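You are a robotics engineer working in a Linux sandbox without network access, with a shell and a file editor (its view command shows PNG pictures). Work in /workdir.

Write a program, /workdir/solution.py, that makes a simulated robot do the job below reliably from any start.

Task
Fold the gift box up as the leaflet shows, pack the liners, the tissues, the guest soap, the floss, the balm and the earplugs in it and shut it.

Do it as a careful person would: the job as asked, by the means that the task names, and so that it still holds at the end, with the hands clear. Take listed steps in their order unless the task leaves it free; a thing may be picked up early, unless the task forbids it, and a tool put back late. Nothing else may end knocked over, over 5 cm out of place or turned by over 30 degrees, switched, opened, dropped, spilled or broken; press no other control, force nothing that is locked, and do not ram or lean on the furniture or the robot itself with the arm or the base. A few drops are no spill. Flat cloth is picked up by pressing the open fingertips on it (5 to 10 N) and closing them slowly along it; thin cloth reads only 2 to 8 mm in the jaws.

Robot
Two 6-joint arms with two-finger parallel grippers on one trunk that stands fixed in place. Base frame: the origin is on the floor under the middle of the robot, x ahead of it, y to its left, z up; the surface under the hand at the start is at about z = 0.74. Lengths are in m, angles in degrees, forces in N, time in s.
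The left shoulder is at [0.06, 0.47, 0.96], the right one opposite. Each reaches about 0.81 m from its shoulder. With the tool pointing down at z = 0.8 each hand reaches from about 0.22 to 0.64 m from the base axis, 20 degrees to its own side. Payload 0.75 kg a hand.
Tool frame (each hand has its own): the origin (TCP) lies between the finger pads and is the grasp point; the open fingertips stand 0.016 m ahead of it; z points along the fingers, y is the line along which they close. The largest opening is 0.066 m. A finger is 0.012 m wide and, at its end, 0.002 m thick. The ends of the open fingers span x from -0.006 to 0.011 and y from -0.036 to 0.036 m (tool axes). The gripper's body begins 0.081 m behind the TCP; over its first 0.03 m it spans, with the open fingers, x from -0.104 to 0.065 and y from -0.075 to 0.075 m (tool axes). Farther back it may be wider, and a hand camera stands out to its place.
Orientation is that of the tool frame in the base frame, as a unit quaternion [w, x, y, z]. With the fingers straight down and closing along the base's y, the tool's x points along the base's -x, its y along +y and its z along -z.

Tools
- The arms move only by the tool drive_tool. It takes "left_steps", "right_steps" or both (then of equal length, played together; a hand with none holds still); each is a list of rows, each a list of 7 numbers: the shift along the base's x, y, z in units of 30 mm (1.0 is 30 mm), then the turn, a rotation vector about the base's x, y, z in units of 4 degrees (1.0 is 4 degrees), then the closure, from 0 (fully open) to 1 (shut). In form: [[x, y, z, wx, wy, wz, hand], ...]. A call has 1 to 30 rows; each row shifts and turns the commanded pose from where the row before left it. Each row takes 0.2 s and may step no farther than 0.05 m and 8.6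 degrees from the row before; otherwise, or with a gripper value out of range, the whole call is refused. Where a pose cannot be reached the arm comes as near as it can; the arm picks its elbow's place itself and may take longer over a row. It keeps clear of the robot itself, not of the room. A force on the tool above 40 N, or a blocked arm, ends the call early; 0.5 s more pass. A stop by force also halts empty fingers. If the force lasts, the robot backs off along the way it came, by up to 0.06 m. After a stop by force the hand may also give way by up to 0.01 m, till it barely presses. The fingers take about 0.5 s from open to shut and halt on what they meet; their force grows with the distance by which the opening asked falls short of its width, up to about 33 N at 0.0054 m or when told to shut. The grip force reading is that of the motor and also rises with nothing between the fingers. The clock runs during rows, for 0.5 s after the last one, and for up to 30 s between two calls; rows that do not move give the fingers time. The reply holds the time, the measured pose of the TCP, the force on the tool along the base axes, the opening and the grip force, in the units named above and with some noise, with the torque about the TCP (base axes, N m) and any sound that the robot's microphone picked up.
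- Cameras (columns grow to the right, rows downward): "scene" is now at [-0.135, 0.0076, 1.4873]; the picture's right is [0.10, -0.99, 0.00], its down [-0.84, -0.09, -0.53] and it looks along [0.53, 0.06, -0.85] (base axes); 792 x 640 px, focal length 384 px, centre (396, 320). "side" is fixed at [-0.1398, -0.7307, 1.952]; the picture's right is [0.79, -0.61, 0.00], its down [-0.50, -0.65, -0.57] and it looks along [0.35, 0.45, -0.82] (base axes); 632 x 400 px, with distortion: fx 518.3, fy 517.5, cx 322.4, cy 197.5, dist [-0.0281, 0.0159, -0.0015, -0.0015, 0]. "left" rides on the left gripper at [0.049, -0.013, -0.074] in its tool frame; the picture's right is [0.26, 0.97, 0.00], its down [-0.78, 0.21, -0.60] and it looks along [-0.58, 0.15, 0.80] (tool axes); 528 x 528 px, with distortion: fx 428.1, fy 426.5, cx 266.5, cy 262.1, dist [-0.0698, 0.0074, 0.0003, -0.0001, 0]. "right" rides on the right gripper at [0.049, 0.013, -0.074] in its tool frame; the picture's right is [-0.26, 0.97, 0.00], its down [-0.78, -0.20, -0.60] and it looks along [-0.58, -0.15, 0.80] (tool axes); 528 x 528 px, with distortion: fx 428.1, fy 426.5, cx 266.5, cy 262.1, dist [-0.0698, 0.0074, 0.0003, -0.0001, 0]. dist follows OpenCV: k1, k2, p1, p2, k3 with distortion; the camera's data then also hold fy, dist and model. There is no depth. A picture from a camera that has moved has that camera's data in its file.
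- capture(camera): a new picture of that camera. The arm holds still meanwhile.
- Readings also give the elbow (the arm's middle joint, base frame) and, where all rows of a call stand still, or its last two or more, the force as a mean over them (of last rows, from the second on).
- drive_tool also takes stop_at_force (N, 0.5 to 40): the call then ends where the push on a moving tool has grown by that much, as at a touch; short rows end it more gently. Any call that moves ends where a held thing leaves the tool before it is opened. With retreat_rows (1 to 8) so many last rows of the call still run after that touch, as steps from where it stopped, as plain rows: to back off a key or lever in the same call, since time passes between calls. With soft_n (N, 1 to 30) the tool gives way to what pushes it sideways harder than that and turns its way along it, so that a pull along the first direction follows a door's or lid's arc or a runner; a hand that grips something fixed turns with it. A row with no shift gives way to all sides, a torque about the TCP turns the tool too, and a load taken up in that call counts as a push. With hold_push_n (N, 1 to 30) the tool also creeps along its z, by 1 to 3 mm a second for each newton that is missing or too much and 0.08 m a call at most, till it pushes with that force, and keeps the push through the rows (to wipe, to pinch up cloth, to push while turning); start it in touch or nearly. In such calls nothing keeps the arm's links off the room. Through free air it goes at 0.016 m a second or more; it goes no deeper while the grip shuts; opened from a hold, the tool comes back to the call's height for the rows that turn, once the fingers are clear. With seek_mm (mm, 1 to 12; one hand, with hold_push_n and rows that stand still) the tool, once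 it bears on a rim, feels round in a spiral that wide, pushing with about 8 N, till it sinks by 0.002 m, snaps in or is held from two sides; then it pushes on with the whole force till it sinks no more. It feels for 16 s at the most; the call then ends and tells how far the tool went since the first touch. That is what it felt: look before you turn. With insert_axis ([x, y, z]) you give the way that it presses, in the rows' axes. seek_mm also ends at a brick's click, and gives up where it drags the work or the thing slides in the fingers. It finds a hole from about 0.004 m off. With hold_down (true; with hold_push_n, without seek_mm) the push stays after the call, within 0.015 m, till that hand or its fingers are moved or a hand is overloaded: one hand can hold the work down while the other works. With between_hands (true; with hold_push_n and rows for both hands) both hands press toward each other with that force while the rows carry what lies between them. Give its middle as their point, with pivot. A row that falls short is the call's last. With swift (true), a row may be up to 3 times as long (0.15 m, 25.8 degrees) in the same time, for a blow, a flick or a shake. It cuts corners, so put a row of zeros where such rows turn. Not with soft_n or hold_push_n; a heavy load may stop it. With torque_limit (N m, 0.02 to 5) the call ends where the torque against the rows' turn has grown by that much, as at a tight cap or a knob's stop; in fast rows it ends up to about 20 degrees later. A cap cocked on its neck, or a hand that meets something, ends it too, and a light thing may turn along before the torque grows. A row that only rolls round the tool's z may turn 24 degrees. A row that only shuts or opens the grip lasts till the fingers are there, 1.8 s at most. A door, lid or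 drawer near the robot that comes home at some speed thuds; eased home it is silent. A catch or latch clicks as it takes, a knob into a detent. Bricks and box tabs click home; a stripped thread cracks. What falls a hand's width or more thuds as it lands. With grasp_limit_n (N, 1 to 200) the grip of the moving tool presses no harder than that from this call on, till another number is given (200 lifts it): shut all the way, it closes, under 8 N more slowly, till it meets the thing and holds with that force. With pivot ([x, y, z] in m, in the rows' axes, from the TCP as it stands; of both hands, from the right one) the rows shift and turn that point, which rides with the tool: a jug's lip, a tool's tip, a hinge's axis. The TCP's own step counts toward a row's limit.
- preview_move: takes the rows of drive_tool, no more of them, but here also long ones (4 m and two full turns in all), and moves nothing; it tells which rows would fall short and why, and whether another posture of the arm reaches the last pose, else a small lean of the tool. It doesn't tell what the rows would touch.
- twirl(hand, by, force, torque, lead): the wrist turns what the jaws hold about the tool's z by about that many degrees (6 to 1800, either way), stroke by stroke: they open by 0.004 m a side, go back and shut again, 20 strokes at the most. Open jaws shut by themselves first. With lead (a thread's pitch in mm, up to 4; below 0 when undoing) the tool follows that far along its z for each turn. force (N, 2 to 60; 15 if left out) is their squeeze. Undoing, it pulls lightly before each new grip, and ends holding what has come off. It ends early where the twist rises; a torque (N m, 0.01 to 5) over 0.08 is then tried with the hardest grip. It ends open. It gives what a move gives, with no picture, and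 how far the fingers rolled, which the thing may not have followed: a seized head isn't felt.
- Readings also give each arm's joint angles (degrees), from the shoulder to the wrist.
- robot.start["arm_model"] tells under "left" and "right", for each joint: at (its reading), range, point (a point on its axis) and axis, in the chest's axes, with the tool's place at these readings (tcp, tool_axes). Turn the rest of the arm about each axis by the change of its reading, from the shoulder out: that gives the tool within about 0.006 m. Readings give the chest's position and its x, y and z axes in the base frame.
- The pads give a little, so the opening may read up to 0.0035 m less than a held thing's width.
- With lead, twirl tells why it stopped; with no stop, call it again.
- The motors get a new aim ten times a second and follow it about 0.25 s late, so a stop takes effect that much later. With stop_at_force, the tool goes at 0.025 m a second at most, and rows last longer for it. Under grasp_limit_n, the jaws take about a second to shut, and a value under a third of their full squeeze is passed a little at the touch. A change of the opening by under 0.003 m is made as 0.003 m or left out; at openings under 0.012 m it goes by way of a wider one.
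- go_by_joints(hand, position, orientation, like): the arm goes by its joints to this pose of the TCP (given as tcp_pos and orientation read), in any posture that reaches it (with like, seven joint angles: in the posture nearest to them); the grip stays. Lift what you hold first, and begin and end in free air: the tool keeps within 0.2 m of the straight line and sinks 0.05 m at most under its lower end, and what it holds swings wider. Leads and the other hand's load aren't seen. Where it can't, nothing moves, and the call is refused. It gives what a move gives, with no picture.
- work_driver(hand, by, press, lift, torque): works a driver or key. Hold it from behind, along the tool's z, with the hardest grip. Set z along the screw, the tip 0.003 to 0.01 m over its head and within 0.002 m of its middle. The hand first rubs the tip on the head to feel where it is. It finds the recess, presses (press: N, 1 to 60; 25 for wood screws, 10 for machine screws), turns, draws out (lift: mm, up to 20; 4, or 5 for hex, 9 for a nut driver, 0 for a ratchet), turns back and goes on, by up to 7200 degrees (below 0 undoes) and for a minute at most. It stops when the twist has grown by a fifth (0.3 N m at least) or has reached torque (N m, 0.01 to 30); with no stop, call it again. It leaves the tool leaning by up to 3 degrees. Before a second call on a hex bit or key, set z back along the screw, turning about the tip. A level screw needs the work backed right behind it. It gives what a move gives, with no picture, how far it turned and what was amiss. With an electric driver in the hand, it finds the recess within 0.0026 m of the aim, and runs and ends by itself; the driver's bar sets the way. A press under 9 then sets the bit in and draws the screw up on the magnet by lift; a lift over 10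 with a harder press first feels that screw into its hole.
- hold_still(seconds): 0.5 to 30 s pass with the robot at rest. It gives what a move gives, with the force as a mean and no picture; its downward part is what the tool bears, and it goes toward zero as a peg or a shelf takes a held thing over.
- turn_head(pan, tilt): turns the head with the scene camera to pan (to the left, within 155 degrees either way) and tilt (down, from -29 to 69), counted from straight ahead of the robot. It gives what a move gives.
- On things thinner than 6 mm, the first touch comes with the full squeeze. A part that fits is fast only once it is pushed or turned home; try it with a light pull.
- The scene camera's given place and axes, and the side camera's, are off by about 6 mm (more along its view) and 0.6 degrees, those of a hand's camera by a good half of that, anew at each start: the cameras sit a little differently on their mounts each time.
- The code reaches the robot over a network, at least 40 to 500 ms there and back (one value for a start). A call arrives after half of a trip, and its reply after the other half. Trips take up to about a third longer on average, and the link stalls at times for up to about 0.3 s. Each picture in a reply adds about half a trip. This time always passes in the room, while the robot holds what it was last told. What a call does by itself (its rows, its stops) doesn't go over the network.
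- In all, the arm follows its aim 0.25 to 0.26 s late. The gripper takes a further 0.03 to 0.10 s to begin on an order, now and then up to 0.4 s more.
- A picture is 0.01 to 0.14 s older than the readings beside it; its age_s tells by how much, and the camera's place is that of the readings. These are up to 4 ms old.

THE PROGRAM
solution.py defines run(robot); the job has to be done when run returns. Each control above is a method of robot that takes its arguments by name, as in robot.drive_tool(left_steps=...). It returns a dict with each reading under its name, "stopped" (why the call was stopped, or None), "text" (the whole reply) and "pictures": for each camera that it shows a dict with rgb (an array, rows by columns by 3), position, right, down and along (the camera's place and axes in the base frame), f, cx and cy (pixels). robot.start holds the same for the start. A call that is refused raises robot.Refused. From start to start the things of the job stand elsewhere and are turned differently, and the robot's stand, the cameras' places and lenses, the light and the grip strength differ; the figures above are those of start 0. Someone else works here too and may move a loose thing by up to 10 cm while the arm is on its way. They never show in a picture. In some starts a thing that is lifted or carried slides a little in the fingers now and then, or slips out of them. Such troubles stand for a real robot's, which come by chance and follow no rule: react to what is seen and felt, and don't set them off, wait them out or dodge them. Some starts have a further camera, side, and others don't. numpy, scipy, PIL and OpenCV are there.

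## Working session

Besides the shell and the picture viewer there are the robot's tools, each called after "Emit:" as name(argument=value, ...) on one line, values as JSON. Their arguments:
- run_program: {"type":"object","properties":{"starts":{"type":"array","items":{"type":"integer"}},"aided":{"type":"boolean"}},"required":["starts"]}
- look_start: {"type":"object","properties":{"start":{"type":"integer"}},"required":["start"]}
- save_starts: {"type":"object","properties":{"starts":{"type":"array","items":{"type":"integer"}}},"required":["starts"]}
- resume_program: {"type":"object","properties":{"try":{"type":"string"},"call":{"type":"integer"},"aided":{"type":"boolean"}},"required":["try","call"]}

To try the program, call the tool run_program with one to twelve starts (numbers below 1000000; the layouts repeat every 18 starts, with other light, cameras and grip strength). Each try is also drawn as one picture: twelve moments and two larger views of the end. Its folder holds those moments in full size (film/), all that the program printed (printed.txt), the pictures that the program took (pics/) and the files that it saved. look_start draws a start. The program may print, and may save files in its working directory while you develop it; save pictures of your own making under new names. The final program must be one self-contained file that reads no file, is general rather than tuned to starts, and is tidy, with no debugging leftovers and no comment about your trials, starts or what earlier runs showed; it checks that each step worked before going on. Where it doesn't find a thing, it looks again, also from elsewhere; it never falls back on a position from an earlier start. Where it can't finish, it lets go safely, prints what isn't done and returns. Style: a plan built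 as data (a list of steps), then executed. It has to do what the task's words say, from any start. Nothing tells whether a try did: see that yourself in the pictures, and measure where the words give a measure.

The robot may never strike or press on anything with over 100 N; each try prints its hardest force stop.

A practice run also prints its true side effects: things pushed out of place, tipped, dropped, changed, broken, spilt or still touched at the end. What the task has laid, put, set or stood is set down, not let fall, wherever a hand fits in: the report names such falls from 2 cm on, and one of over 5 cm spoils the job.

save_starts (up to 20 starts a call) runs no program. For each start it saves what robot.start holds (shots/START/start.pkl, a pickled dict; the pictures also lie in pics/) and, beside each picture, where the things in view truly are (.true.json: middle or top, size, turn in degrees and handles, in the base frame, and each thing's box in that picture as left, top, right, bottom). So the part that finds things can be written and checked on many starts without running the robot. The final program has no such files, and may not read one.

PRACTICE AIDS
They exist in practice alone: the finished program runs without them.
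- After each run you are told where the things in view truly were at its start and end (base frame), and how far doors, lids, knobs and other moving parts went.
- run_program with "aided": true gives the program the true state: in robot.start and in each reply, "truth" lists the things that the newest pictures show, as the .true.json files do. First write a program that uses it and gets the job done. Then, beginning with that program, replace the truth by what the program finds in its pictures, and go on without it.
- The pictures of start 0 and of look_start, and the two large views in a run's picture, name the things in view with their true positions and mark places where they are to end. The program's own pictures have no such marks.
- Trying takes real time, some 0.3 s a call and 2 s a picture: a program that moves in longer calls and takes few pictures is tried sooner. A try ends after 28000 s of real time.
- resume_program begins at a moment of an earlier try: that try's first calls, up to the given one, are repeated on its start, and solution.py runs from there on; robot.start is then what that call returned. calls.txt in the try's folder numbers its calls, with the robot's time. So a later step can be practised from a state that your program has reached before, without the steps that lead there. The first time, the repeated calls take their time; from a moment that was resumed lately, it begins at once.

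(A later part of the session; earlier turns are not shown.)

```bash
cd /workdir && cat src/f_ways.py && cat src/b_arms.py
```

```text
# ------------------------------------------------------- the ways of the hands
# A way is a list of aims. Card springs back, so each crease is bent well past where it is to stay.

SIDE_WIDTH = 50.5 * MM
SIGN = {1: '+', -1: '-'}


def through(at, keys, counts):
    """The aims along straight stretches between rows of key values, so many to each stretch."""
    keys = np.array(keys, float)
    return [at(*(a + k / count * (b - a))) for a, b, count in zip(keys, keys[1:], counts) for k in range(1, count + 1)]


def pry_ways(box, push, peak=48):
    """The ways to press a finger's pad against the far side's edge as it lies flat, and to flick the side up by it."""
    crease = Crease(box, 'side+')

    def at(angle, beyond=0.0, radial=0.0, down=0.0):
        force = -radial * crease.radial(angle) + min(angle / 10, 2.5) * crease.tangent(angle) - down * UP
        R = hand_axes(box.pose.R[:, 0], crease.out * (10 - 0.2 * angle))
        return fingertip_at(crease.outside(angle, SIDE_WIDTH + beyond), R, 1, 0.064, force)

    start, last = at(0, 9 * MM), at(20, 10 * MM)
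    touch = [start.shifted(UP * 0.03), (start.shifted(UP * 0.01), 0.02), (at(0, 9 * MM, down=4), 0.004), (at(0, 0, 3, 4), 0.003), at(0, 0, push, 4)]
    flick = ([at(0, 0, push, 4)] * 2 + [at(angle, 0, push) for angle in span(0, peak, 6)]
             + [at(peak, 0, push), at(peak - 8, 0, push), at(peak - 16, 0, 5), at(peak - 22, 0, 1), last, last.shifted(UP * 0.04)])
    return touch, flick


def side_way(box, s, peak=147):
    """Takes a side by its raised edge, bends it over as far as it goes, and keeps it pressed there for a while."""
    name = 'side' + SIGN[s]
    crease, first = Crease(box, name, -0.01), box.folds[name]

    def at(angle, share=1.0):
        R = hand_axes(box.pose.R[:, 0], crease.out * np.interp(angle, [40, 90], [2, 12]))
        if angle < 80:
            point = crease.outside(angle, SIDE_WIDTH) - 11 * MM * UP
            point[2] = max(point[2], TABLE + MM)
        else:
            point = crease.outside(angle, SIDE_WIDTH - 10 * MM)
        force = np.interp(angle, [0, 90], [2, 4.5]) * crease.tangent(angle) - np.interp(angle, [30, 70], [4, 0]) * crease.radial(angle)
        return fingertip_at(point, R, s, np.interp(angle, [70, 125], [0.055, 0.02]), force * share)

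    start, last = at(first, 0).shifted(crease.out * 0.012), at(70, 0)
    return ([start.shifted(UP * 0.04), (start, 0.01), (at(first), 0.004)] + [at(angle) for angle in span(first, peak, 7)]
            + [at(peak, share=4)] * 58 + [at(peak)] + [at(angle, 0) for angle in span(peak, 70, 9)] + [last.shifted(UP * 0.05)])


def ear_way(box, arm, end, s, peak=135):
    """Takes an ear's far end between the fingers, low down, and turns it past square."""
    name = end + ' ear' + SIGN[s]
    crease, first = Crease(box, name, s * 0.111), box.folds[name]
    sense = np.sign(crease.axis @ UP)

    def at(angle, limits, back=0.0, force=0.0):
        skew = np.clip(angle - np.interp(angle, [60, 140], [0, 22]), *limits) - angle
        R = hand_axes(-sense * crease.tangent(angle + skew) * [1, 1, 0])
        point = crease.outside(angle, 0.046) - (back + abs(np.sin(np.radians(skew))) * TIP_WIDTH / 2) * crease.tangent(angle)
        return fingertip_at(point, R, sense, 0.013 + 2 * back + 0.0002 * max(skew, 0), force * crease.tangent(angle))

    for limits in [limits for cut in range(0, 55, 3) for limits in ((cut - 3, 180), (-10, 125 - cut))]:
        if arm.follows([at(first, limits, 9 * MM)] + [at(angle, limits) for angle in span(first, peak, 10)]):
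            break
    else:
        raise Trouble('an ear is out of reach')
    start, last = at(first, limits, 9 * MM), at(65, limits, 9 * MM)
    return ([start.shifted(crease.axis * sense * 0.045), (start, 0.012)]
            + [at(angle, limits, force=np.interp(angle, [0, 140], [0.5, 2])) for angle in span(first, peak, 8)] + [at(peak, limits, force=2)]
            + [at(angle, limits) for angle in span(peak, 85, 14)] + [last, last.shifted(UP * 0.055)])


def squeeze_way(box, end, s, first=50):
    """Sweeps a folded ear on with one finger and squeezes it flat against its side."""
    outboard = s * box.pose.R[:, 0]
    R = hand_axes(box.pose.R[:, 0] * (1 if end == 'front' else -1))

    def at(angle, back=0.0, force=0.0):
        crease = Crease(box.changed({'side' + SIGN[s]: np.interp(angle, [70, 150], [84, 95])}), end + ' ear' + SIGN[s], s * 0.131)
        ahead = crease.tangent(angle)
        pad = crease.outside(angle, 0.039) - ahead * (back + np.abs(ahead @ R) @ [9 * MM, 4 * MM, 0]) + outboard * 4 * MM
        gap = (crease.origin - pad) @ outboard + np.interp(angle, [105, 135], [22, 3]) * MM
        return fingertip_at(pad, R, -np.sign(R[:, 1] @ outboard), max(gap, 0.013), force * ahead * abs(ahead @ R[:, 0]))

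    start, last = at(first, 5 * MM), at(85, 5 * MM)
    return ([start.shifted(UP * 0.035), (start, 0.012)] + [at(angle, force=3) for angle in span(first, 165, 9)]
            + [at(175).opened(0)] * 7 + [at(angle) for angle in span(160, 95, 13)] + [last, last.shifted(UP * 0.05)])


def side_grip(box, arm, s, along, lean):
    """The aim, with open fingers, at which they would close on an upright side; the wrist leans toward the front."""
    frame = box.changed({'side' + SIGN[s]: 89}).frames()['side' + SIGN[s]]
    R = hand_axes(box.pose.R[:, 0] * -arm.side, box.pose.R[:, 1] * lean)
    return fingertip_at(frame([s * 0.126, along, CARD / 2]), R, gap=0.04)


def tilt_ways(box, name, grip, peak):
    """From a grip on the far side, tips the floor up about the crease of a panel that the other hand keeps flat.
    The first way ends where the crease is slack again, the second lays the box down."""
    crease, own = Crease(box, name), Crease(box, 'side+')
    give = 0.6 * crease.axis @ own.axis     # where both creases run alike, the far one spares the wrist some of the turn

    def at(angle, force=0.0):
        pose = about(crease.origin, crease.axis, -angle) @ about(own.origin, own.axis, give * angle) @ grip.pose
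        return Aim(pose, 0.0, force * (turn(crease.axis, -angle) @ UP))

    return ([grip.shifted(UP * 0.05), (grip, 0.015)] + [at(0)] * 4 + [at(angle, min(angle / 10, 2)) for angle in span(0, peak, 5)]
            + [at(peak, 2)] * 9 + [at(angle) for angle in span(peak, peak / 2, 6)],
            [at(angle) for angle in span(peak / 2, 0, 5)] + [grip] * 3 + [grip.shifted(UP * 0.07)])


def curl_way(box):
    """With one fingertip on the front wall and the other finger under the inner wall's edge, rolls the wall top far over."""
    front, rim = box.folds['front'], box.folds['rim'] + box.folds['inner']
    forward = box.pose.R[:, 1]

    def at(front, rim, slope, wider, raised, force):
        frames = box.changed({'front': front, 'rim': rim, 'inner': 0}).frames()
        point = frames['front']([-0.01, 0.117, CARD + raised * MM])
        R = hand_axes(forward, forward * (90 - slope))
        gap = (frames['inner']([0, 0.1823, 0]) - point) @ R[:, 1] + wider * MM
        return fingertip_at(point, R, -1, min(gap, OPENING), -UP * force)

    slope = max(63, front + rim + 25)
    keys = [[front, rim, slope, 12, 6, 0], [front, rim, slope, 0, 0, 3], [front - 8, 85, 134, 0, 0, 7], [15, 131, 146, 0, 0, 5]]
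    start, last = at(*keys[0]), at(front - 8, 72, 105, 22, 5, 0)
    return ([start.backed(0.07), (start, 0.015)] + through(at, keys, (2, 12, 7)) + [at(*keys[-1])] * 8
            + [at(front - 8, 85, 125, 4, 0, 2), last, last.shifted(UP * 0.07)])


def lock_ways(box):
    """Leans the curled inner wall over with one finger, stands the front wall up with the other, and presses the
    inner wall down over the ears till the hand stands astride the two walls."""
    across, forward = box.pose.R[:, 0], box.pose.R[:, 1]

    def at(front, rim, inner, radius, wider, inward, down):
        state = box.changed({'front': front, 'rim': rim, 'inner': inner})
        point = Crease(state, 'inner').outside(inner, radius * MM)
        lean = np.interp(front + rim + inner, [147, 185, 230, 270], [50, 17, 6, 0])
        R = hand_axes(forward, forward * lean - across * np.interp(lean, [0, 25], [23, 8]))
        wall = Crease(state, 'front')
        normal = -wall.tangent(front)
        gap = (wall.outside(front, 0) - point) @ normal / (R[:, 1] @ normal) + wider * MM
        if front < 45:
            gap = min(gap, (point[2] - TABLE - 0.032) / abs(R[2, 1]))     # the outer finger keeps above the tray
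        return fingertip_at(point, R, -1, np.clip(gap, 0, OPENING), -inward * forward - down * UP)

    keys = [[box.folds['front'], box.folds['rim'], box.folds['inner'], 38, 22, 0, 0], [48, 94, 2, 40, 8, 1, 1], [58, 86, 2, 41, 0, 3, 0],
            [83, 64, 0, 41, 0, 2, 0], [88, 84, 8, 40, 3, 0, 4], [89, 88, 20, 40, 5, 0, 12]]
    start = at(*keys[0]).shifted(forward * 0.012)
    way = through(at, keys, (6, 2, 4, 4, 3))
    down = [at(90, 95, inner, 42, 4, 0, np.interp(inner, [35, 62], [15, 7])).opened(0.026) for inner in span(22, 62, 5)]
    return [start.shifted(UP * 0.03), (start, 0.015)] + way[:6], way[6:], down + [astride_aim(box, 0.029).pushing(-UP * 6).opened(0.026)] * 3


def astride_aim(box, gap, roll=0.0):
    """The aim with one fingertip at the foot of the front wall and the other on the floor before the inner wall."""
    R = turn(box.pose.R[:, 0], -roll) @ hand_axes(box.pose.R[:, 1], -box.pose.R[:, 0] * 23)
    return fingertip_at(box.pose([0, 0.078, CARD + MM]), R, 1, gap, -UP * 2)


def front_grip(box):
    """The aim, with open fingers, at which they would close on the double wall."""
    return fingertip_at(box.pose([0, 0.072, 0.028]), hand_axes(box.pose.R[:, 1], -box.pose.R[:, 0] * 20), gap=0.032)


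def flap_aim(box, gap=0.0, pull=0.0, depth=18):
    """The aim that has the flap's edge straight between the fingers."""
    frame = box.frames()['flap']
    R = np.array([np.cross(frame.R[:, 2], frame.R[:, 1]), frame.R[:, 2], frame.R[:, 1]]).T
    return Aim(Pose(frame([0, -0.3123 + depth * MM, CARD / 2]) - R @ (FINGERTIP * [1, 0, 1]), R), gap, -pull * R[:, 2])


def raise_ways(box, grip, tip=20, peak=101):
    """One hand, at its grip on a side, tips the box forward; the other takes the flap, which has come off the table,
    and swings the back wall up by it. The ways to tip, to take, and of both hands while it swings."""
    first = box.folds['back'] - 3

    def tipped(angle):
        return about(box.pose([0, HALF_DEPTH, 0]), box.pose.R[:, 0], -angle)

    def at(angle, back, pull=0.0, press=0.0):
        return flap_aim(Box(tipped(angle) @ box.pose, {**box.folds, 'back': back}), pull=pull, depth=22)

    def held(angle, back=0.0, pull=0.0, press=0.0):
        return Aim(tipped(angle) @ grip.pose, 0.0, -UP * press - at(angle, back, pull).push)

    start, last = at(tip - 2, first).opened(OPENING), at(0, 50).opened(0.05)
    keys = [[tip - 2, first, 0, 0], [tip - 2, first, 6, 0], [0, 28, 6, 5], [0, 42, 2, 8], [0, peak, 2, 8], [0, peak, 2, 8], [0, 50, 0, 8]]
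    counts = (2, 8, 3, 9, 2, 6)
    return ([(grip, 0.015)] + [held(0)] * 4 + [held(angle) for angle in span(0, tip, 3)],
            [start.backed(0.05), (start, 0.015)] + [start.opened(0)] * 4,
            through(held, keys, counts), through(at, keys, counts) + [last] * 3 + [last.backed(0.05)])


def wing_ways(box, s, slope, peak=140):
    """Takes a wing's front corner between the fingers and rolls it over toward the lid."""
    name = 'wing' + SIGN[s]
    first = box.folds[name]

    def at(angle, slope=slope, gap=0.0):
        frame = box.sloped(slope).changed({name: angle}).frames()[name]
        along = frame.R @ rot_z(s * np.interp(angle, [50, 135], [0, 21])) @ [0, 1, 0]
        closing = -s * frame.R[:, 2]
        R = np.array([np.cross(closing, along), closing, along]).T
        return Aim(Pose(frame([s * 0.128, -0.241, CARD / 2]) - R @ [FINGERTIP[0], 0, 0.009], R), gap)

    start, last = at(first, box.slope, 0.056), at(78, gap=0.03)
    return ([start.backed(0.05), (start, 0.015)] + [start.opened(0)] * 4,
            [at(angle) for angle in span(first, peak, 7)] + [at(peak)] * 3 + [at(angle) for angle in span(peak, 78, 7)] + [last] * 3 + [last.backed(0.06)])


def wing_squeeze_ways(box, s):
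    """With one finger under the lid, sweeps a standing wing on with the other and squeezes it toward the lid."""
    name = 'wing' + SIGN[s]
    crease, lid = Crease(box, name, -0.227), box.frames()['lid'].R
    R = np.array([s * lid[:, 0], -s * lid[:, 2], lid[:, 1]]).T

    def at(inward, height, below, force):
        pad = crease.origin - crease.out * inward * MM + crease.inward * height * MM
        gap = (height + below) * MM + CARD / 2
        return Aim(Pose(pad - R @ [0, -s * gap / 2, FINGERTIP[2]], R), gap, -crease.out * force)

    first = -21 - 41 * np.cos(np.radians(box.folds[name]))
    keys = [[first, 24, 24, 0], [2, 25, 23, 2], [5, 25, 4, 3], [5, 25, 4, 3], [30, 20, 1, 4], [30, 13, 0, 2]]
    start, last = at(*keys[0]), at(-15, 30, 15, 0)
    return [start.backed(0.05), (start, 0.015)], through(at, keys, (4, 2, 3, 6, 2)) + [at(*keys[-1])] * 10 + [at(20, 27, 3, 0), last, last.backed(0.06)]


def flap_ways(box, slope=20, peak=140):
    """Takes the flap between the fingers and swings it over."""
    def at(angle, gap=0.0):
        return flap_aim(box.sloped(slope).changed({'flap': angle}), gap)

    start, last = flap_aim(box, 0.05), at(peak / 2, 0.04)
    return ([start.backed(0.05), (start, 0.015)] + [start.opened(0)] * 4,
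            [at(angle) for angle in span(box.folds['flap'], peak, 6)] + [at(peak)] * 6
            + [at(angle) for angle in span(peak, peak / 2, 6)] + [last] * 3 + [last.backed(0.05)])


def corner_aim(box, slope, flap, wider, skew=None, push=(0, 0, 0)):
    """The aim that has one fingertip on the lid and the other on the flap, astride the crease between them."""
    frames = box.sloped(slope).changed({'flap': flap}).frames()
    rear, front = frames['lid']([0, -0.2395, 0]), frames['flap']([0, -0.2975, 0])
    across = box.pose.R[:, 0]
    closing = unit(front - rear) if skew is None else turn(across, -skew) @ -frames['lid'].R[:, 1]
    R = turn(closing, -np.interp(slope, [60, 150], [0, 22])) @ np.array([-across, closing, -np.cross(across, closing)]).T
    gap = np.clip(np.linalg.norm(front - rear) + wider * MM, 0, OPENING)
    return Aim(Pose(rear - R @ [FINGERTIP[0], -gap / 2, FINGERTIP[2]], R), gap, push)


def shut_ways(box):
    """Lifts the lid, pinches the flap far in, lowers the lid with the flap behind the front wall, and lets the flap go."""
    first, flap, forward = box.slope, box.folds['flap'], box.pose.R[:, 1]

    def at(*shape, **options):
        return corner_aim(box, *shape, **options)

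    start = at(first - 3, flap, 40, 100 - first)
    lift = ([start.backed(0.05), (start, 0.015)]
            + [at(slope, flap, 40, np.interp(slope, [first, 78], [100 - first, flap / 2 - 1])) for slope in span(first, 78, 4)])
    pinch = ([at(78, flap, 8), at(78, flap, 0)] + [at(np.interp(angle, [flap, 130], [78, 88]), angle, -2) for angle in span(flap, 130, 8)]
             + [at(slope, 130, -2, push=forward * 2) for slope in span(88, 100, 4)])
    lower = [at(slope, 130, -2, push=forward) for slope in span(100, 170, 4)]
    keys = ((171, 125, -2), (171, 112, 0), (172, 98, 2, 35), (174, 96, 10, 12), (177, 93, 10, -3), (180, 90, 10, -10), (180, 90, 10, -10))
    return lift, pinch, lower, [at(*key, push=-UP * 3) for key in keys]

# -------------------------------------------------------------------- arms

UPPER_ARM = np.array([0.0596, 0.0, 0.3])
FOREARM, WRIST_TO_TCP = 0.3, 0.1998
JOINT_RANGE = np.array([[-175, 175], [-104, 70], [2, 178], [-175, 175], [-105, 126], [-175, 175]])
SAG = np.array([0.0, 0.21, 0.09, 1.1, 0.9, 0.0])           # degrees per N m of gravity load
FRICTION = np.array([0.19, 0.38, 0.42, 0.22, 0.28, 0.2])   # dead band in degrees, unloaded
FRICTION_PER_LOAD = np.array([0.0, 0.12, 0.0, 0.0, 0.0, 0.0])
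FLEX = np.array([0.0, 0.0, 0.0, 0.25, 0.3, 0.0])           # unread bending, degrees per N m
YIELD = np.array([0.37, 0.22, 0.12, 0.65, 0.5, 1.0])       # degrees per N m that the hand exerts
OPENING = 0.066
FINGERTIP = np.array([2.6, 33.1, 16.5]) * MM               # middle of an open finger's end


class Aim:
    """What a hand is to do: its pose, the gap of its fingers, and the force with which it pushes."""

    def __init__(self, pose, gap, push=(0, 0, 0)):
        self.pose, self.gap, self.push = pose, gap, np.array(push, float)

    def toward(self, other, share):
        return Aim(self.pose.toward(other.pose, share), other.gap, self.push + share * (other.push - self.push))

    def shifted(self, by):
        return Aim(self.pose.shifted(by), self.gap, self.push)

    def backed(self, distance):
        return self.shifted(-distance * self.pose.R[:, 2])

    def pushing(self, push):
        return Aim(self.pose, self.gap, push)

    def opened(self, gap):
        return Aim(self.pose, gap, self.push)

    def rows_to(self, other, step, swing):
        distance, angle = self.pose.gap(other.pose)
        return max(1, int(np.ceil(max(distance / step, angle / swing, np.linalg.norm(other.push - self.push) / 4) - 1e-6)))


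class Arm:
    """One arm's kinematics, the errors of its readings, and what it was last told."""

    def __init__(self, name):
        self.name = name
        self.side = s = 1 if name == 'left' else -1
        self.shoulder = np.array([0.06, 0.47 * s, 0.96])
        axes = [[0.2558 * s, 0.9667, 0], [-0.7755, 0.2052 * s, -0.597], [-0.5771, 0.1526 * s, 0.8023]]
        self.drawn_mount = Pose((0.0485, -0.0129 * s, -0.0741), Rotation.from_matrix(np.transpose(axes)).as_matrix())
        self.errors = np.zeros(17)      # joint offsets; camera turn and shift; base shift and tilt (degrees, mm)
        self.joints = np.zeros(6)       # as last read
        self.told = Pose()              # the commanded pose, in the robot's own terms
        self.sure = False               # whether that pose is known exactly
        self.aim = Aim(Pose(), OPENING)
        self.meant = np.zeros(6)        # joint angles that the last command was to bring about
        self.drift = np.zeros(6)        # the way each joint last moved
        self.gap = OPENING
        self.force = np.zeros(3)

    def chain(self, q):
        """Points on the joints' axes, the axes, and the tool's pose."""
        s = self.side
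        R = rot_z(-s * q[0])
        axes = [np.array([0, 0, -s]), R[:, 1], R[:, 1]]
        R = R @ rot_y(q[1])
        elbow = self.shoulder + R @ UPPER_ARM
        R = R @ rot_y(q[2])
        wrist = elbow + FOREARM * R[:, 2]
        axes.append(-s * R[:, 2])
        R = R @ rot_z(-s * q[3])
        axes.append(R[:, 1])
        R = R @ rot_y(q[4]) @ rot_z(-s * q[5])
        axes.append(-s * R[:, 2])
        points = np.array([self.shoulder, self.shoulder, elbow, wrist, wrist, wrist])
        return points, np.array(axes), Pose(wrist + WRIST_TO_TCP * R[:, 2], R)

    def forward(self, q):
        return self.chain(q)[2]

    def inverse(self, pose):
        """Elbow-up joint angles for a pose; one out of reach gives the arm stretched as far as keeps its elbow up."""
        s = self.side
        w = pose.p - WRIST_TO_TCP * pose.R[:, 2] - self.shoulder
        a, b = np.linalg.norm(UPPER_ARM), FOREARM
        d = min(np.linalg.norm(w), a + b - 0.004)
        heading = np.degrees(np.arctan2(w[1], w[0]))
        upper = np.arctan2(np.hypot(w[0], w[1]), w[2]) - np.arccos((a * a + d * d - b * b) / (2 * a * d))
        fore = np.degrees(upper + np.pi - np.arccos((a * a + b * b - d * d) / (2 * a * b)))
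        lift = np.degrees(upper - np.arctan2(UPPER_ARM[0], UPPER_ARM[2]))
        M = (rot_z(heading) @ rot_y(fore)).T @ pose.R
        roll = np.degrees(np.arctan2(M[1, 2], M[0, 2]))
        bend = np.degrees(np.arccos(np.clip(M[2, 2], -1, 1)))
        spin = np.degrees(np.arctan2(M[2, 1], -M[2, 0]))
        return np.array([-s * heading, lift, fore - lift, -s * roll, bend, -s * spin])

    def slack(self, pose):
        """How much farther the arm could stretch at this pose."""
        wrist = pose.p - WRIST_TO_TCP * pose.R[:, 2]
        return np.linalg.norm(UPPER_ARM) + FOREARM - np.linalg.norm(wrist - self.shoulder)

    def loads(self, q):
        """Gravity's torque on each joint."""
        points, axes, tool = self.chain(q)
        shoulder, elbow, wrist = points[1], points[2], points[3]
        places = np.array([0.3 * shoulder + 0.7 * elbow, 0.65 * elbow + 0.35 * wrist, 0.15 * elbow + 0.85 * wrist,
                           wrist + 0.05 * tool.R[:, 2], wrist + 0.115 * tool.R[:, 2]])
        weights = 9.81 * np.array([0.79, 0.32, 0.41, 0.115, 0.55])
        torques = np.zeros(6)
        for j in range(1, 6):
            lever = weights[j - 1:] @ (places[j - 1:] - points[j])
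            torques[j] = axes[j][1] * lever[0] - axes[j][0] * lever[1]
        return torques

    def true_pose(self, q, errors=None):
        errors = self.errors if errors is None else errors
        return self.base(errors) @ self.forward(q + errors[:6] + FLEX * self.loads(q))

    def base(self, errors):
        return Pose(self.shoulder + errors[12:15] * MM, from_vector([*errors[15:], 0])) @ Pose(-self.shoulder)

    def mount(self, errors=None):
        errors = self.errors if errors is None else errors
        return Pose(self.drawn_mount.p + errors[9:12] * MM, from_vector(errors[6:9]) @ self.drawn_mount.R)

    def joints_for(self, pose):
        """The readings at which the tool truly has this pose."""
        q = self.inverse(self.base(self.errors).inverse() @ pose)
        return q - self.errors[:6] - FLEX * self.loads(q)

    def reaches(self, pose, margin=2.0):
        q = self.joints_for(pose)
        inside = np.all(q > JOINT_RANGE[:, 0] + margin) and np.all(q < JOINT_RANGE[:, 1] - margin)
        return bool(inside and self.slack(pose) > 0.004 and q[4] > 5)

    def follows(self, aims):
        """Whether the arm can go through these aims without turning its wrist over."""
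        rolls = [self.joints_for(aim.pose)[5] for aim in aims]
        return all(self.reaches(aim.pose) for aim in aims) and np.abs(np.diff(rolls)).max(initial=0) < 90

    @property
    def pose(self):
        return self.true_pose(self.joints)

    def command_for(self, aim):
        """The command that brings an aim about against sag, friction and the arm's give."""
        q = self.joints_for(aim.pose)
        moves = np.abs(q - self.meant) > 0.03
        self.drift = np.where(moves, np.sign(q - self.meant), self.drift)
        self.meant = np.where(moves, q, self.meant)
        load = self.loads(q)
        points, axes, tool = self.chain(q)
        effort = np.cross(axes, tool(FINGERTIP * [1, 0, 1]) - points) @ aim.push
        return self.forward(q + self.drift * (FRICTION + FRICTION_PER_LOAD * np.abs(load)) - SAG * load + YIELD * effort)

    def way_to(self, aim, height):
        """A way through free air to a place over an aim, with the TCP no lower than a height."""
        start, end = [Aim(Pose([*a.pose.p[:2], max(a.pose.p[2], height)], a.pose.R), a.gap) for a in (self.aim, aim)]
        first, last = self.joints_for(start.pose), self.joints_for(end.pose)
        shares = np.linspace(0, 1, int(np.abs(last - first)[3:].max() > 70) * 4 + 2)[1:-1]
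        between = [Aim(Pose(start.toward(end, share).pose.p, self.true_pose(first + share * (last - first)).R), end.gap) for share in shares]
        return [start] * int(start.pose.p[2] > self.aim.pose.p[2] + MM) + between + [end]

    def read(self, reply):
        w, x, y, z = reply[self.name + '_orientation']
        pose = Pose(reply[self.name + '_tcp_pos'], Rotation.from_quat([x, y, z, w]).as_matrix())
        self.joints = self.refined(np.delete(np.array(reply[self.name + '_joint angles'], float), 2), pose)
        self.gap = reply[self.name + '_finger_gap']
        self.force = np.array(reply[self.name + '_wrist_force'], float)

    def refined(self, q, pose):
        """Joint angles near q that give the tool's reading, which has more digits than theirs."""
        for _ in range(2):
            points, axes, tool = self.chain(q)
            jacobian = np.vstack([np.cross(axes, tool.p - points).T * np.pi / 180 / MM, axes.T * 2])
            miss = np.r_[(pose.p - tool.p) / MM, to_vector(pose.R @ tool.R.T) * 2]
            q = q + np.linalg.solve(jacobian.T @ jacobian + 0.01 * np.eye(6), jacobian.T @ miss)
        return q


class Body:
    """Moves both arms through true poses."""

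    def __init__(self, robot):
        self.robot = robot
        self.arms = {name: Arm(name) for name in ('left', 'right')}
        self.left, self.right = self.arms['left'], self.arms['right']
        self.reply, self.clicks = None, 0
        self.take(robot.start)

    def take(self, reply):
        self.reply = reply
        self.clicks += reply.get('text', '').count('click')
        for arm in self.arms.values():
            arm.read(reply)
        return reply

    def send_to(self, arm, pose):
        """A move by the joints, after which the commanded pose is known exactly."""
        x, y, z, w = Rotation.from_matrix(pose.R).as_quat()
        self.take(self.robot.go_by_joints(hand=arm.name, position=[float(v) for v in pose.p],
                                          orientation=[float(v) for v in (w, x, y, z)]))
        arm.told, arm.sure = pose, True
        self.start_afresh(arm)

    @staticmethod
    def start_afresh(arm):
        arm.aim, arm.meant, arm.drift = Aim(arm.pose, arm.aim.gap), arm.joints.copy(), np.zeros(6)

    def move(self, ways, step=0.03, swing=6.5, **options):
        """Takes the hands through their aims side by side. An aim may be given as (aim, step) for its own pace."""
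        stages, last = [], {arm: arm.aim for arm in ways}
        for i in range(max(len(way) for way in ways.values())):
            legs = {}
            for arm, way in ways.items():
                aim = way[i] if i < len(way) else last[arm]
                legs[arm] = (last[arm], *(aim if isinstance(aim, tuple) else (aim, step)))
            count = max(start.rows_to(end, pace, swing) for start, end, pace in legs.values())
            stages += [{arm: start.toward(end, k / count) for arm, (start, end, _) in legs.items()} for k in range(1, count + 1)]
            last = stages[-1]
        for _ in range(4):
            stages = self.play(stages, options)
            if not stages:
                return
        raise Trouble('the card keeps slipping from the fingers')

    def play(self, stages, options):
        """Drives through the stages. Gives those that are left where the fingers merely lost touch with something."""
        rows, owners = {arm: [] for arm in stages[0]}, []
        for i, stage in enumerate(stages):
            owners += [i] * self.add_rows(rows, stage)
        for begin in range(0, len(owners), 30):
            reply = self.take(self.robot.drive_tool(**{arm.name + '_steps': rows[arm][begin:begin + 30] for arm in rows}, **options))
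            why = reply['stopped'] or next((line for line in reply['text'].splitlines() if 'out of reach' in line), None)
            if why:
                for arm in self.arms.values():
                    arm.told, arm.sure = arm.forward(arm.joints), False
                row = re.search(r'row (\d+)', why)
                if not row or 'left the tool' not in why:
                    raise Trouble('an arm was stopped: ' + why)
                left = stages[owners[min(begin + int(row.group(1)) - 1, len(owners) - 1)]:]
                return [{**{arm: arm.aim for arm in self.arms.values()}, **stage} for stage in left]
        return []

    @staticmethod
    def add_rows(rows, aims):
        commands = {arm: arm.command_for(aim) for arm, aim in aims.items()}
        count = max(int(max(np.divide(arm.told.gap(command), (0.048, 8.4)))) + 1 for arm, command in commands.items())
        for arm, command in commands.items():
            shift = (command.p - arm.told.p) / 0.03 / count
            swing = to_vector(command.R @ arm.told.R.T) / 4 / count
            closure = np.clip(1 - aims[arm].gap / OPENING, 0, 1)
            rows[arm] += [[float(v) for v in (*shift, *swing, closure)]] * count
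            arm.told, arm.aim = command, aims[arm]
        return count
```

```bash
cd /workdir && for s in 41 45 35; do echo "--- $s"; awk '/^== 7/,/^== 9/' runs/104_start$s/log.txt | cut -c1-330; done; ls runs/104_start41 | tail -30; cat lg
```

```text
--- 41
== 7 fold the far front ear in (#140)
  see #153 t442 q0.97 362,-223,-2  side+ 87 fe+ 91
== 8 fold the near front ear in (#153)
fold the near front ear in: an arm was stopped: left hand out of reach, approached as far as the arm can: row 6 (row 6: the arm would meet the other arm; short by 0.006 m and 2.0 degrees)
 GAVE UP
--- 45
== 7 fold the far front ear in (#139)
  see #152 t419 q0.94 368,-218,-1  side+ 85 fe+ 90
== 8 fold the near front ear in (#152)
fold the near front ear in: an arm was stopped: left hand out of reach, approached as far as the arm can: row 6 (row 6: the arm would meet the other arm; short by 0.008 m and 3.0 degrees)
 GAVE UP
--- 35
== 7 fold the far front ear in (#139)
  see #152 t426 q0.96 366,-220,1  side+ 89 fe+ 87
== 8 fold the near front ear in (#152)
   #155 drive_tool: stopped in row 6 (right hand): the force on the tool passed its limit at 58 N (the readings are from after the stop); the commanded pose is now the measured one
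fold the near front ear in: an arm was stopped: stopped in row 6 (right hand): the force on the tool passed its limit at 58 N (the readings are from after the stop); the commanded pose is now the measured one
  see #164 t448 q0.95 3s 372,-223,0  side- 88
  see #179 t501 q0.96 370,-221,0  side- 82 fe- 88
== 9 bend the front wall up (#179)
calls.txt
end.state
film
film.png
log.txt
pics
printed.txt
s00.state
s01.state
s02.state
s03.state
s04.state
s05.state
s06.state
s07.state
s08.state
see_038.pkl
see_046.pkl
see_058.pkl
see_070.pkl
see_081.pkl
see_093.pkl
see_105.pkl
see_116.pkl
see_128.pkl
see_140.pkl
see_153.pkl
solution.py
#!/bin/bash
# lg [n newest runs]: short logs
for d in $(ls -d /workdir/runs/* | sort | tail -${1:-1}); do echo "#### $(basename $d)"; grep -v '^   \[' $d/log.txt | sed -e 's/; the commanded pose is now the measured one//' -e 's/ (the readings are from after the stop)//' -e 's/the force on the tool passed its limit/FORCE/' | grep -v 'an arm was stopped' | awk '/^==/{printf "\n%s %s %s:", $1,$2,$NF; next} {sub(/^ +see /," | "); printf "%s", $0} END{print ""}' | tr -s ' ' | cut -c1-${W:-900}; done
```

```bash
cd /workdir && sed -n '150,175p' runs/104_start41/calls.txt | cut -c1-260; echo; sed -n '150,166p' runs/104_start35/calls.txt | cut -c1-260; cat src/e_hands.py; cat off.py
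```

```text
150 441.8 s drive_tool
151 441.9 s capture
152 442.2 s capture
153 442.5 s capture
154 448.5 s drive_tool
155 452.0 s drive_tool
156 458.7 s drive_tool
157 462.0 s drive_tool
158 468.7 s drive_tool
159 471.4 s drive_tool
160 478.1 s drive_tool
161 479.6 s drive_tool
162 481.9 s drive_tool
163 483.8 s drive_tool
164 488.6 s go_by_joints
165 491.9 s drive_tool
166 492.9 s go_by_joints
167 493.8 s go_by_joints
168 494.7 s drive_tool
169 495.7 s go_by_joints
170 496.6 s go_by_joints
171 497.6 s drive_tool

150 426.1 s capture
151 426.4 s capture
152 426.6 s capture
153 432.3 s drive_tool
154 435.6 s drive_tool
155 437.4 s drive_tool
156 439.6 s drive_tool
157 441.9 s drive_tool
158 443.3 s drive_tool
159 444.2 s go_by_joints
160 445.1 s go_by_joints
161 448.4 s drive_tool
162 448.5 s capture
163 448.8 s capture
164 449.0 s capture
165 459.1 s drive_tool
166 460.8 s drive_tool

# ------------------------------------------------------------ hand postures

TIP_WIDTH, TIP_THICKNESS = 9.6 * MM, 2 * MM


def hand_axes(closing, lean=(0, 0, 0)):
    """Tool axes: closing along a level direction, the wrist leaning by a level vector of so many degrees."""
    closing = unit(closing)
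    upright = np.array([np.cross(closing, -UP), closing, -UP]).T
    return from_vector(np.cross(UP, lean)) @ upright


def fingertip_at(point, R, finger=0, gap=0.0, push=(0, 0, 0), flank=0):
    """The aim that has a finger's end over a point, its lowest corner level with it.

    finger is +1 or -1 along the tool's y, flank likewise along its x; 0 means the middle."""
    middle = R @ [FINGERTIP[0] + flank * TIP_WIDTH / 2, finger * gap / 2, FINGERTIP[2]]
    drop = (abs(R[2, 0]) + flank * R[2, 0]) * TIP_WIDTH / 2 + max(0.0, -R[2, 1] * finger if finger else abs(R[2, 1])) * TIP_THICKNESS
    return Aim(Pose(np.asarray(point) - middle + UP * drop, R), gap, push)


def reaching_axes(arm, point, least=0.0, swing=0.0, flip=1, closing=None):
    """Tool axes that lean toward the arm's shoulder, or so many degrees beside it, just enough to reach a point."""
    inward = rot_z(swing) @ unit((arm.shoulder - point) * [1, 1, 0])
    for lean in np.arange(least, 50.0, 1.5):
        R = hand_axes(flip * (np.cross(inward, UP) if closing is None else closing), inward * lean)
        pose = fingertip_at(point, R).pose
        if arm.slack(pose) > 0.02 and arm.joints_for(pose)[1] < JOINT_RANGE[1, 1] - 3:
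            break
    return R


# The gripper's rail, depth camera, hand camera and wrist, as ranges along the tool's axes.
GRIPPER = np.array([[[-25, 25], [-75, 75], [-111, -81]], [[-104, 0], [-25, 25], [-140, -81]],
                    [[0, 65], [-30, 30], [-110, -62]], [[-35, 35], [-45, 45], [-230, -111]]]) * MM
GRIPPER_POINTS = np.vstack([np.stack(np.meshgrid(*[span(*extent, 0.015) for extent in part]), -1).reshape(-1, 3) for part in GRIPPER])


def hand_points(aim):
    """Points all over a gripper and its fingers."""
    fingers = [[x, s * (aim.gap / 2 + y), FINGERTIP[2] - h] for h in np.arange(0, 0.098, 0.008) for s in (1, -1)
               for x in (max(-0.002 - 0.371 * h, -0.018), min(0.0074 + 0.2 * h, 0.018)) for y in (0, TIP_THICKNESS + 0.43 * h)]
    return aim.pose(np.vstack([GRIPPER_POINTS, fingers]))


def deck_clearance(points):
    return np.hypot(np.maximum(points[:, 0] - DECK_FRONT, 0), np.maximum(points[:, 2] - DECK_TOP, 0)).min()


def aim_of(leg):
    return leg[0] if isinstance(leg, tuple) else leg


def holding_aim(arm, spots, other_way, card):
    """Of the ways to press with both fingertips on one of the spots, each given with the widest gap
    that it allows, one that keeps clear of the other hand and the raised card."""
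    other = cKDTree(np.vstack([hand_points(aim_of(leg)) for leg in other_way]))
    card = cKDTree(card) if len(card) else other
    best = (-np.inf, None)
    for rank, (spot, gap) in enumerate(spots):
        for swing, flip, least in itertools.product((0, -15, 15, -30, 30, -50, 50), (1, -1), (12, 24, 36)):
            aim = fingertip_at(spot, reaching_axes(arm, spot, least, swing, flip), gap=gap)
            if not arm.follows([aim, aim.shifted(UP * 0.09)]):
                continue
            points = hand_points(aim)
            room = min(other.query(points, distance_upper_bound=0.04)[0].min() / 0.035,
                       card.query(np.vstack([points, points + UP * 0.03]), distance_upper_bound=0.02)[0].min() / 0.013,
                       deck_clearance(points) / 0.015, (points[:len(GRIPPER_POINTS), 2].min() - TABLE) / 0.025, 1.0)
            score = room - 0.03 * rank - 0.0005 * abs(swing) - 0.02 * (flip < 0) - 0.001 * least
            if score > best[0]:
                best = (score, aim)
    if best[0] < 0:
        raise Trouble('the box cannot be held where it lies')
    return best[1]


def viewing_aim(arm, target, heading, distance, slant=28):
    """The aim at which a hand's camera sees a point just past the open fingertips, as steeply as the arm's reach allows."""
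    level = rot_z(heading) @ [1, 0, 0]
    right = np.cross(UP, level)
    for farther, slant in itertools.product((1.0, 1.3, 1.6), np.arange(slant, 64, 2.0)):
        along = turn(right, -slant) @ -UP
        camera = Pose(target - farther * distance * (turn(right, -9) @ along), np.array([right, np.cross(along, right), along]).T)
        pose = camera @ arm.mount().inverse()
        if arm.slack(pose) > 0.015 and arm.reaches(pose):
            break
    return Aim(pose, OPENING)


def survey_aims(arm, blank, pictures, count=7):
    """Well-spread postures from which a hand's camera sees the flat blank, till there are pictures enough."""
    chance = np.random.default_rng(1)
    for _ in range(20000):
        R = from_vector(np.r_[chance.uniform(-40, 40, 2), 0]) @ rot_z(chance.uniform(-90, 90) - arm.side * 30) @ DOWN
        camera = Pose(R=R) @ arm.mount()
        target = blank([chance.uniform(-0.07, 0.07), chance.uniform(0.05, 0.13), 0])
        aim = Aim(Pose(target - camera.R[:, 2] * (chance.uniform(0.2, 0.33) if len(pictures) > 1 else 0.34) - camera.p, R), OPENING)
        tcp, wrist, q = aim.pose.p, aim.backed(WRIST_TO_TCP).pose.p, arm.inverse(aim.pose)
        easy = q[2] > 35 and abs(q[3]) < 70 and 25 < q[4] < 112 and abs(q[5]) < 130
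        free = tcp[2] > TABLE + 0.09 and 0.28 < tcp[0] < 0.47 and 0.27 < wrist[0] < 0.5
        if camera.R[2, 2] < -0.65 and easy and free and arm.reaches(aim.pose) and deck_clearance(hand_points(aim)) > 0.035:
            yield aim
        if len(pictures) >= count:
            return
# offline harness: runs the plan on a robot that does just what it is told
import glob,json
exec(''.join(open(f).read() for f in sorted(glob.glob('/workdir/src/[a-x]*_*.py'))))
log=lambda *a: print(*a,flush=True)
def truth(i):
    T={}
    for f in glob.glob(f'/workdir/shots/{i}/pics/*.true.json'):
        for t in json.load(open(f))['things']: T[t['name']]=t
    return T
class FakeBody(Body):
    def __init__(s):
        s.arms={n:Arm(n) for n in('left','right')}; s.left,s.right=s.arms.values(); s.clicks=0; s.rows=0; s.calls=0
        for a in s.arms.values(): s.send_to(a,Pose((.33,.42*a.side,1.02),DOWN))
    def send_to(s,a,pose): a.joints=a.inverse(pose); a.told=pose; a.sure=True; s.start_afresh(a)
    def play(s,stages,options):
        rows={a:[] for a in stages[0]}; n=0
        for st in stages:
            q0={a:a.joints for a in st}; n+=s.add_rows(rows,st)
            for a in st:
                a.joints=a.joints_for(a.aim.pose); a.gap=max(a.aim.gap,.036)
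                if np.abs(a.joints-q0[a]).max()>35: log('   JUMP',a.name,q0[a],a.joints)
        s.rows+=n; s.calls+=(n+29)//30; s.clicks+=1
        return []
class FakeRobot: Refused=KeyError; n=0
class FakeJob(Watching,Job):
    def __init__(s,i):
        s.body=FakeBody(); s.left,s.right=s.body.left,s.body.right; s.robot=FakeRobot(); s.locked=False; s.T=T=truth(i)
        s.box=Box(on_table(*T['gift box']['centre'][:2],T['gift box']['yaw']+180)); t=T.get('goods tray') or dict(centre=[.464,.219],yaw=-113)
        s.tray=on_table(*t['centre'][:2],t['yaw']); s.goods={}; s.real={n:good_from_truth(T[n]) for n in GOODS}
    greys={}; packed=set(); taken_at=None; attempt=0
    def picture(s,arm=None): return None
    def follow_tray(s,p): pass
    def make_out(s,p,e): return Fit(s.box.changed({k:v[1] for k,v in e.items()}),1,1)
    def set_down(s,aim): Job.set_down(s,aim); s.real[s.wanted]=s.box.pose@Pose(GOODS[s.wanted].place)
    def find_goods(s,wanted):
        arm=s.left; aim=viewing_aim(arm,s.tray.p,-25,0.36,15); s.move({arm:arm.way_to(aim,CLEAR)+[aim]})
        s.goods=dict(s.real); s.packed={n for n,p in s.goods.items() if lies_inside(s.box,p)}
    def moved_since(s,n): s.wanted=n; return Pose()
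    def save(s,n): pass
    def recover(s): return True
if __name__=='__main__':
    for i in map(int,sys.argv[1].split(',')):
        j=FakeJob(i); log('######## layout',i)
        for k,step in list(enumerate(make_plan()))[1:]:
            r=j.body.rows; t=time.time(); j.check=k>=int(sys.argv[2]) if len(sys.argv)>2 else True
            ok=carry_out(j,step)
            if j.check: log('==',k,step.words,'ok' if ok else 'FAILED',j.body.rows-r,'rows %.1fs'%(time.time()-t))
        log('rows',j.body.rows,'calls',j.body.calls,'time',j.body.rows*.2+j.body.calls*.9)
```

View /workdir/runs/104_start41/film.png

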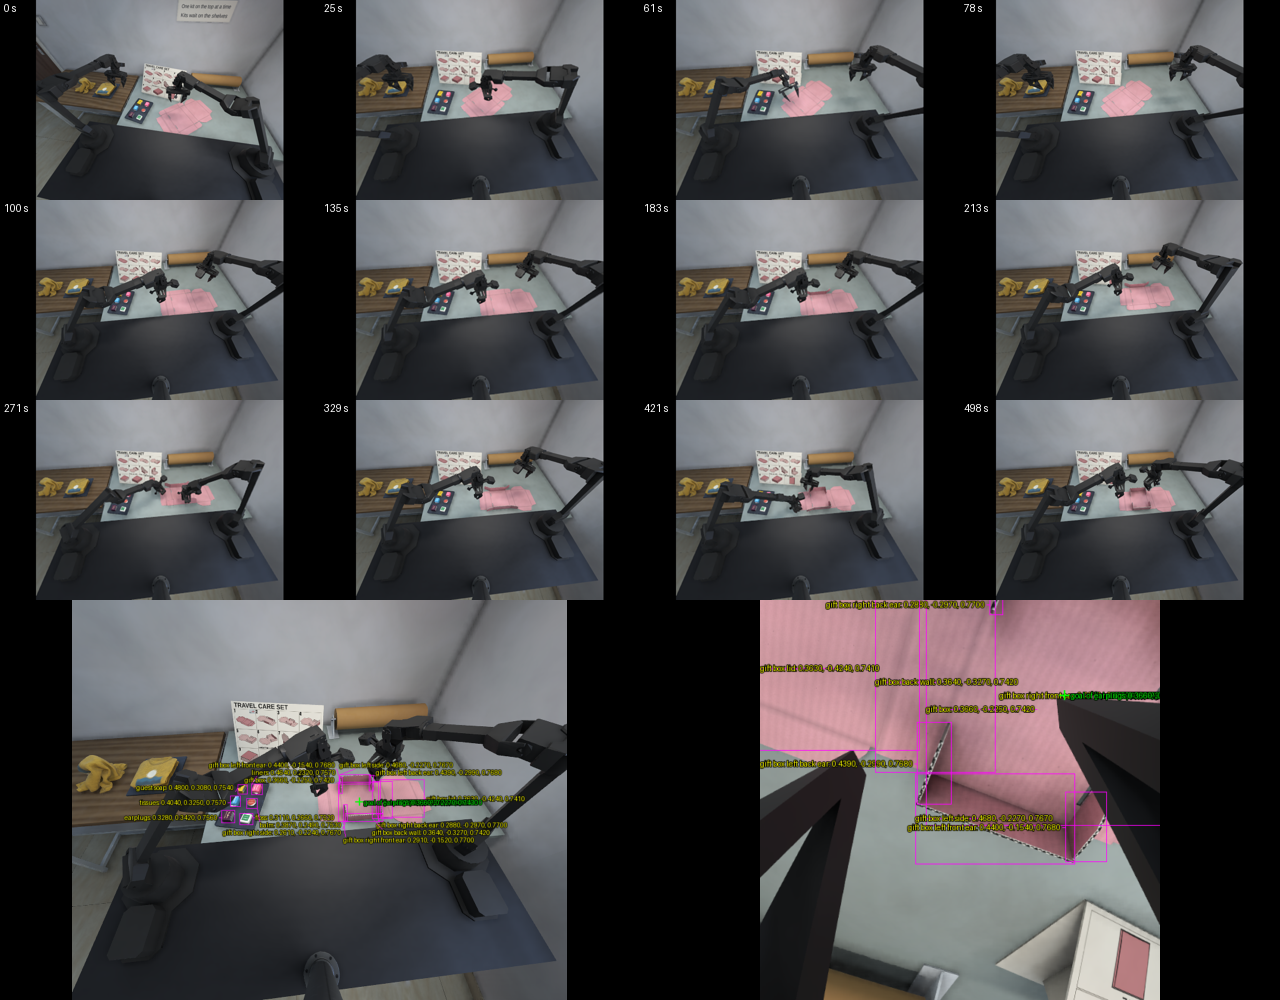

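```bash
cd /workdir && python3 off.py 5,17 1 2>&1 | cut -c1-200 | grep -v '^==.*ok' | head -40; grep -n "see #9\|see #10\|see #11" runs/104_start{35,41,45,26}/log.txt | cut -c1-200
```

```text
######## layout 5
   CLOSE hands/deck [ 11  50 100] at [2 2 0] of 4 in lock_front/squeeze_walls
   CLOSE hands/deck [ 11  50 100] at [2 2 0] of 4 in lock_front/squeeze_walls
   CLOSE hands/deck [ 11  50 100] at [2 2 0] of 4 in lock_front/squeeze_walls
   CLOSE hands/deck [ 11  50 100] at [2 2 0] of 4 in lock_front/squeeze_walls
   CLOSE hands/deck [ 11  50 100] at [2 2 0] of 4 in lock_front/squeeze_walls
   CLOSE hands/deck [ 11  50 100] at [2 2 0] of 4 in lock_front/squeeze_walls
   CLOSE hands/deck [ 11  50 100] at [2 2 0] of 4 in lock_front/squeeze_walls
   CLOSE hands/deck [10 39 90] at [24  0 24] of 48 in fold_flap
rows 3873 calls 253 time 1002.3000000000001
######## layout 17
   CLOSE hands/deck [ 11  50 100] at [2 2 0] of 4 in lock_front/squeeze_walls
   CLOSE hands/deck [ 11  50 100] at [2 2 0] of 4 in lock_front/squeeze_walls
   CLOSE hands/deck [ 11  50 100] at [2 2 0] of 4 in lock_front/squeeze_walls
   CLOSE hands/deck [ 11  50 100] at [2 2 0] of 4 in lock_front/squeeze_walls
   CLOSE hands/deck [ 11  50 100] at [2 2 0] of 4 in lock_front/squeeze_walls
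   CLOSE hands/deck [ 11  50 100] at [2 2 0] of 4 in lock_front/squeeze_walls
   CLOSE hands/deck [ 11  50 100] at [2 2 0] of 4 in lock_front/squeeze_walls
rows 3859 calls 253 time 999.5000000000001
runs/104_start35/log.txt:12:  see #92 t239 q0.91 413,-232,-0  side+ 88 side- 18
runs/104_start35/log.txt:14:  see #104 t286 q0.97 413,-230,1  side- 87 fe- -9 be- -10
runs/104_start35/log.txt:16:  see #115 t314 q0.96 369,-226,0 
runs/104_start41/log.txt:12:  see #93 t252 q0.90 415,-237,0  side+ 87 side- 19
runs/104_start41/log.txt:14:  see #105 t300 q0.96 416,-232,2  side- 88 fe- -13 be- -12
runs/104_start41/log.txt:16:  see #116 t329 q0.97 372,-228,0 
runs/104_start45/log.txt:12:  see #92 t234 q0.89 420,-233,-0  side+ 89 side- 18
runs/104_start45/log.txt:14:  see #104 t281 q0.95 423,-232,1  side- 89 fe- -15 be- -15
runs/104_start45/log.txt:16:  see #115 t308 q0.95 375,-225,-0 
runs/104_start26/log.txt:13:  see #96 t231 q0.93 416,-231,-0 
runs/104_start26/log.txt:14:  see #108 t269 q0.89 416,-233,-0  side+ 88 side- 19
```

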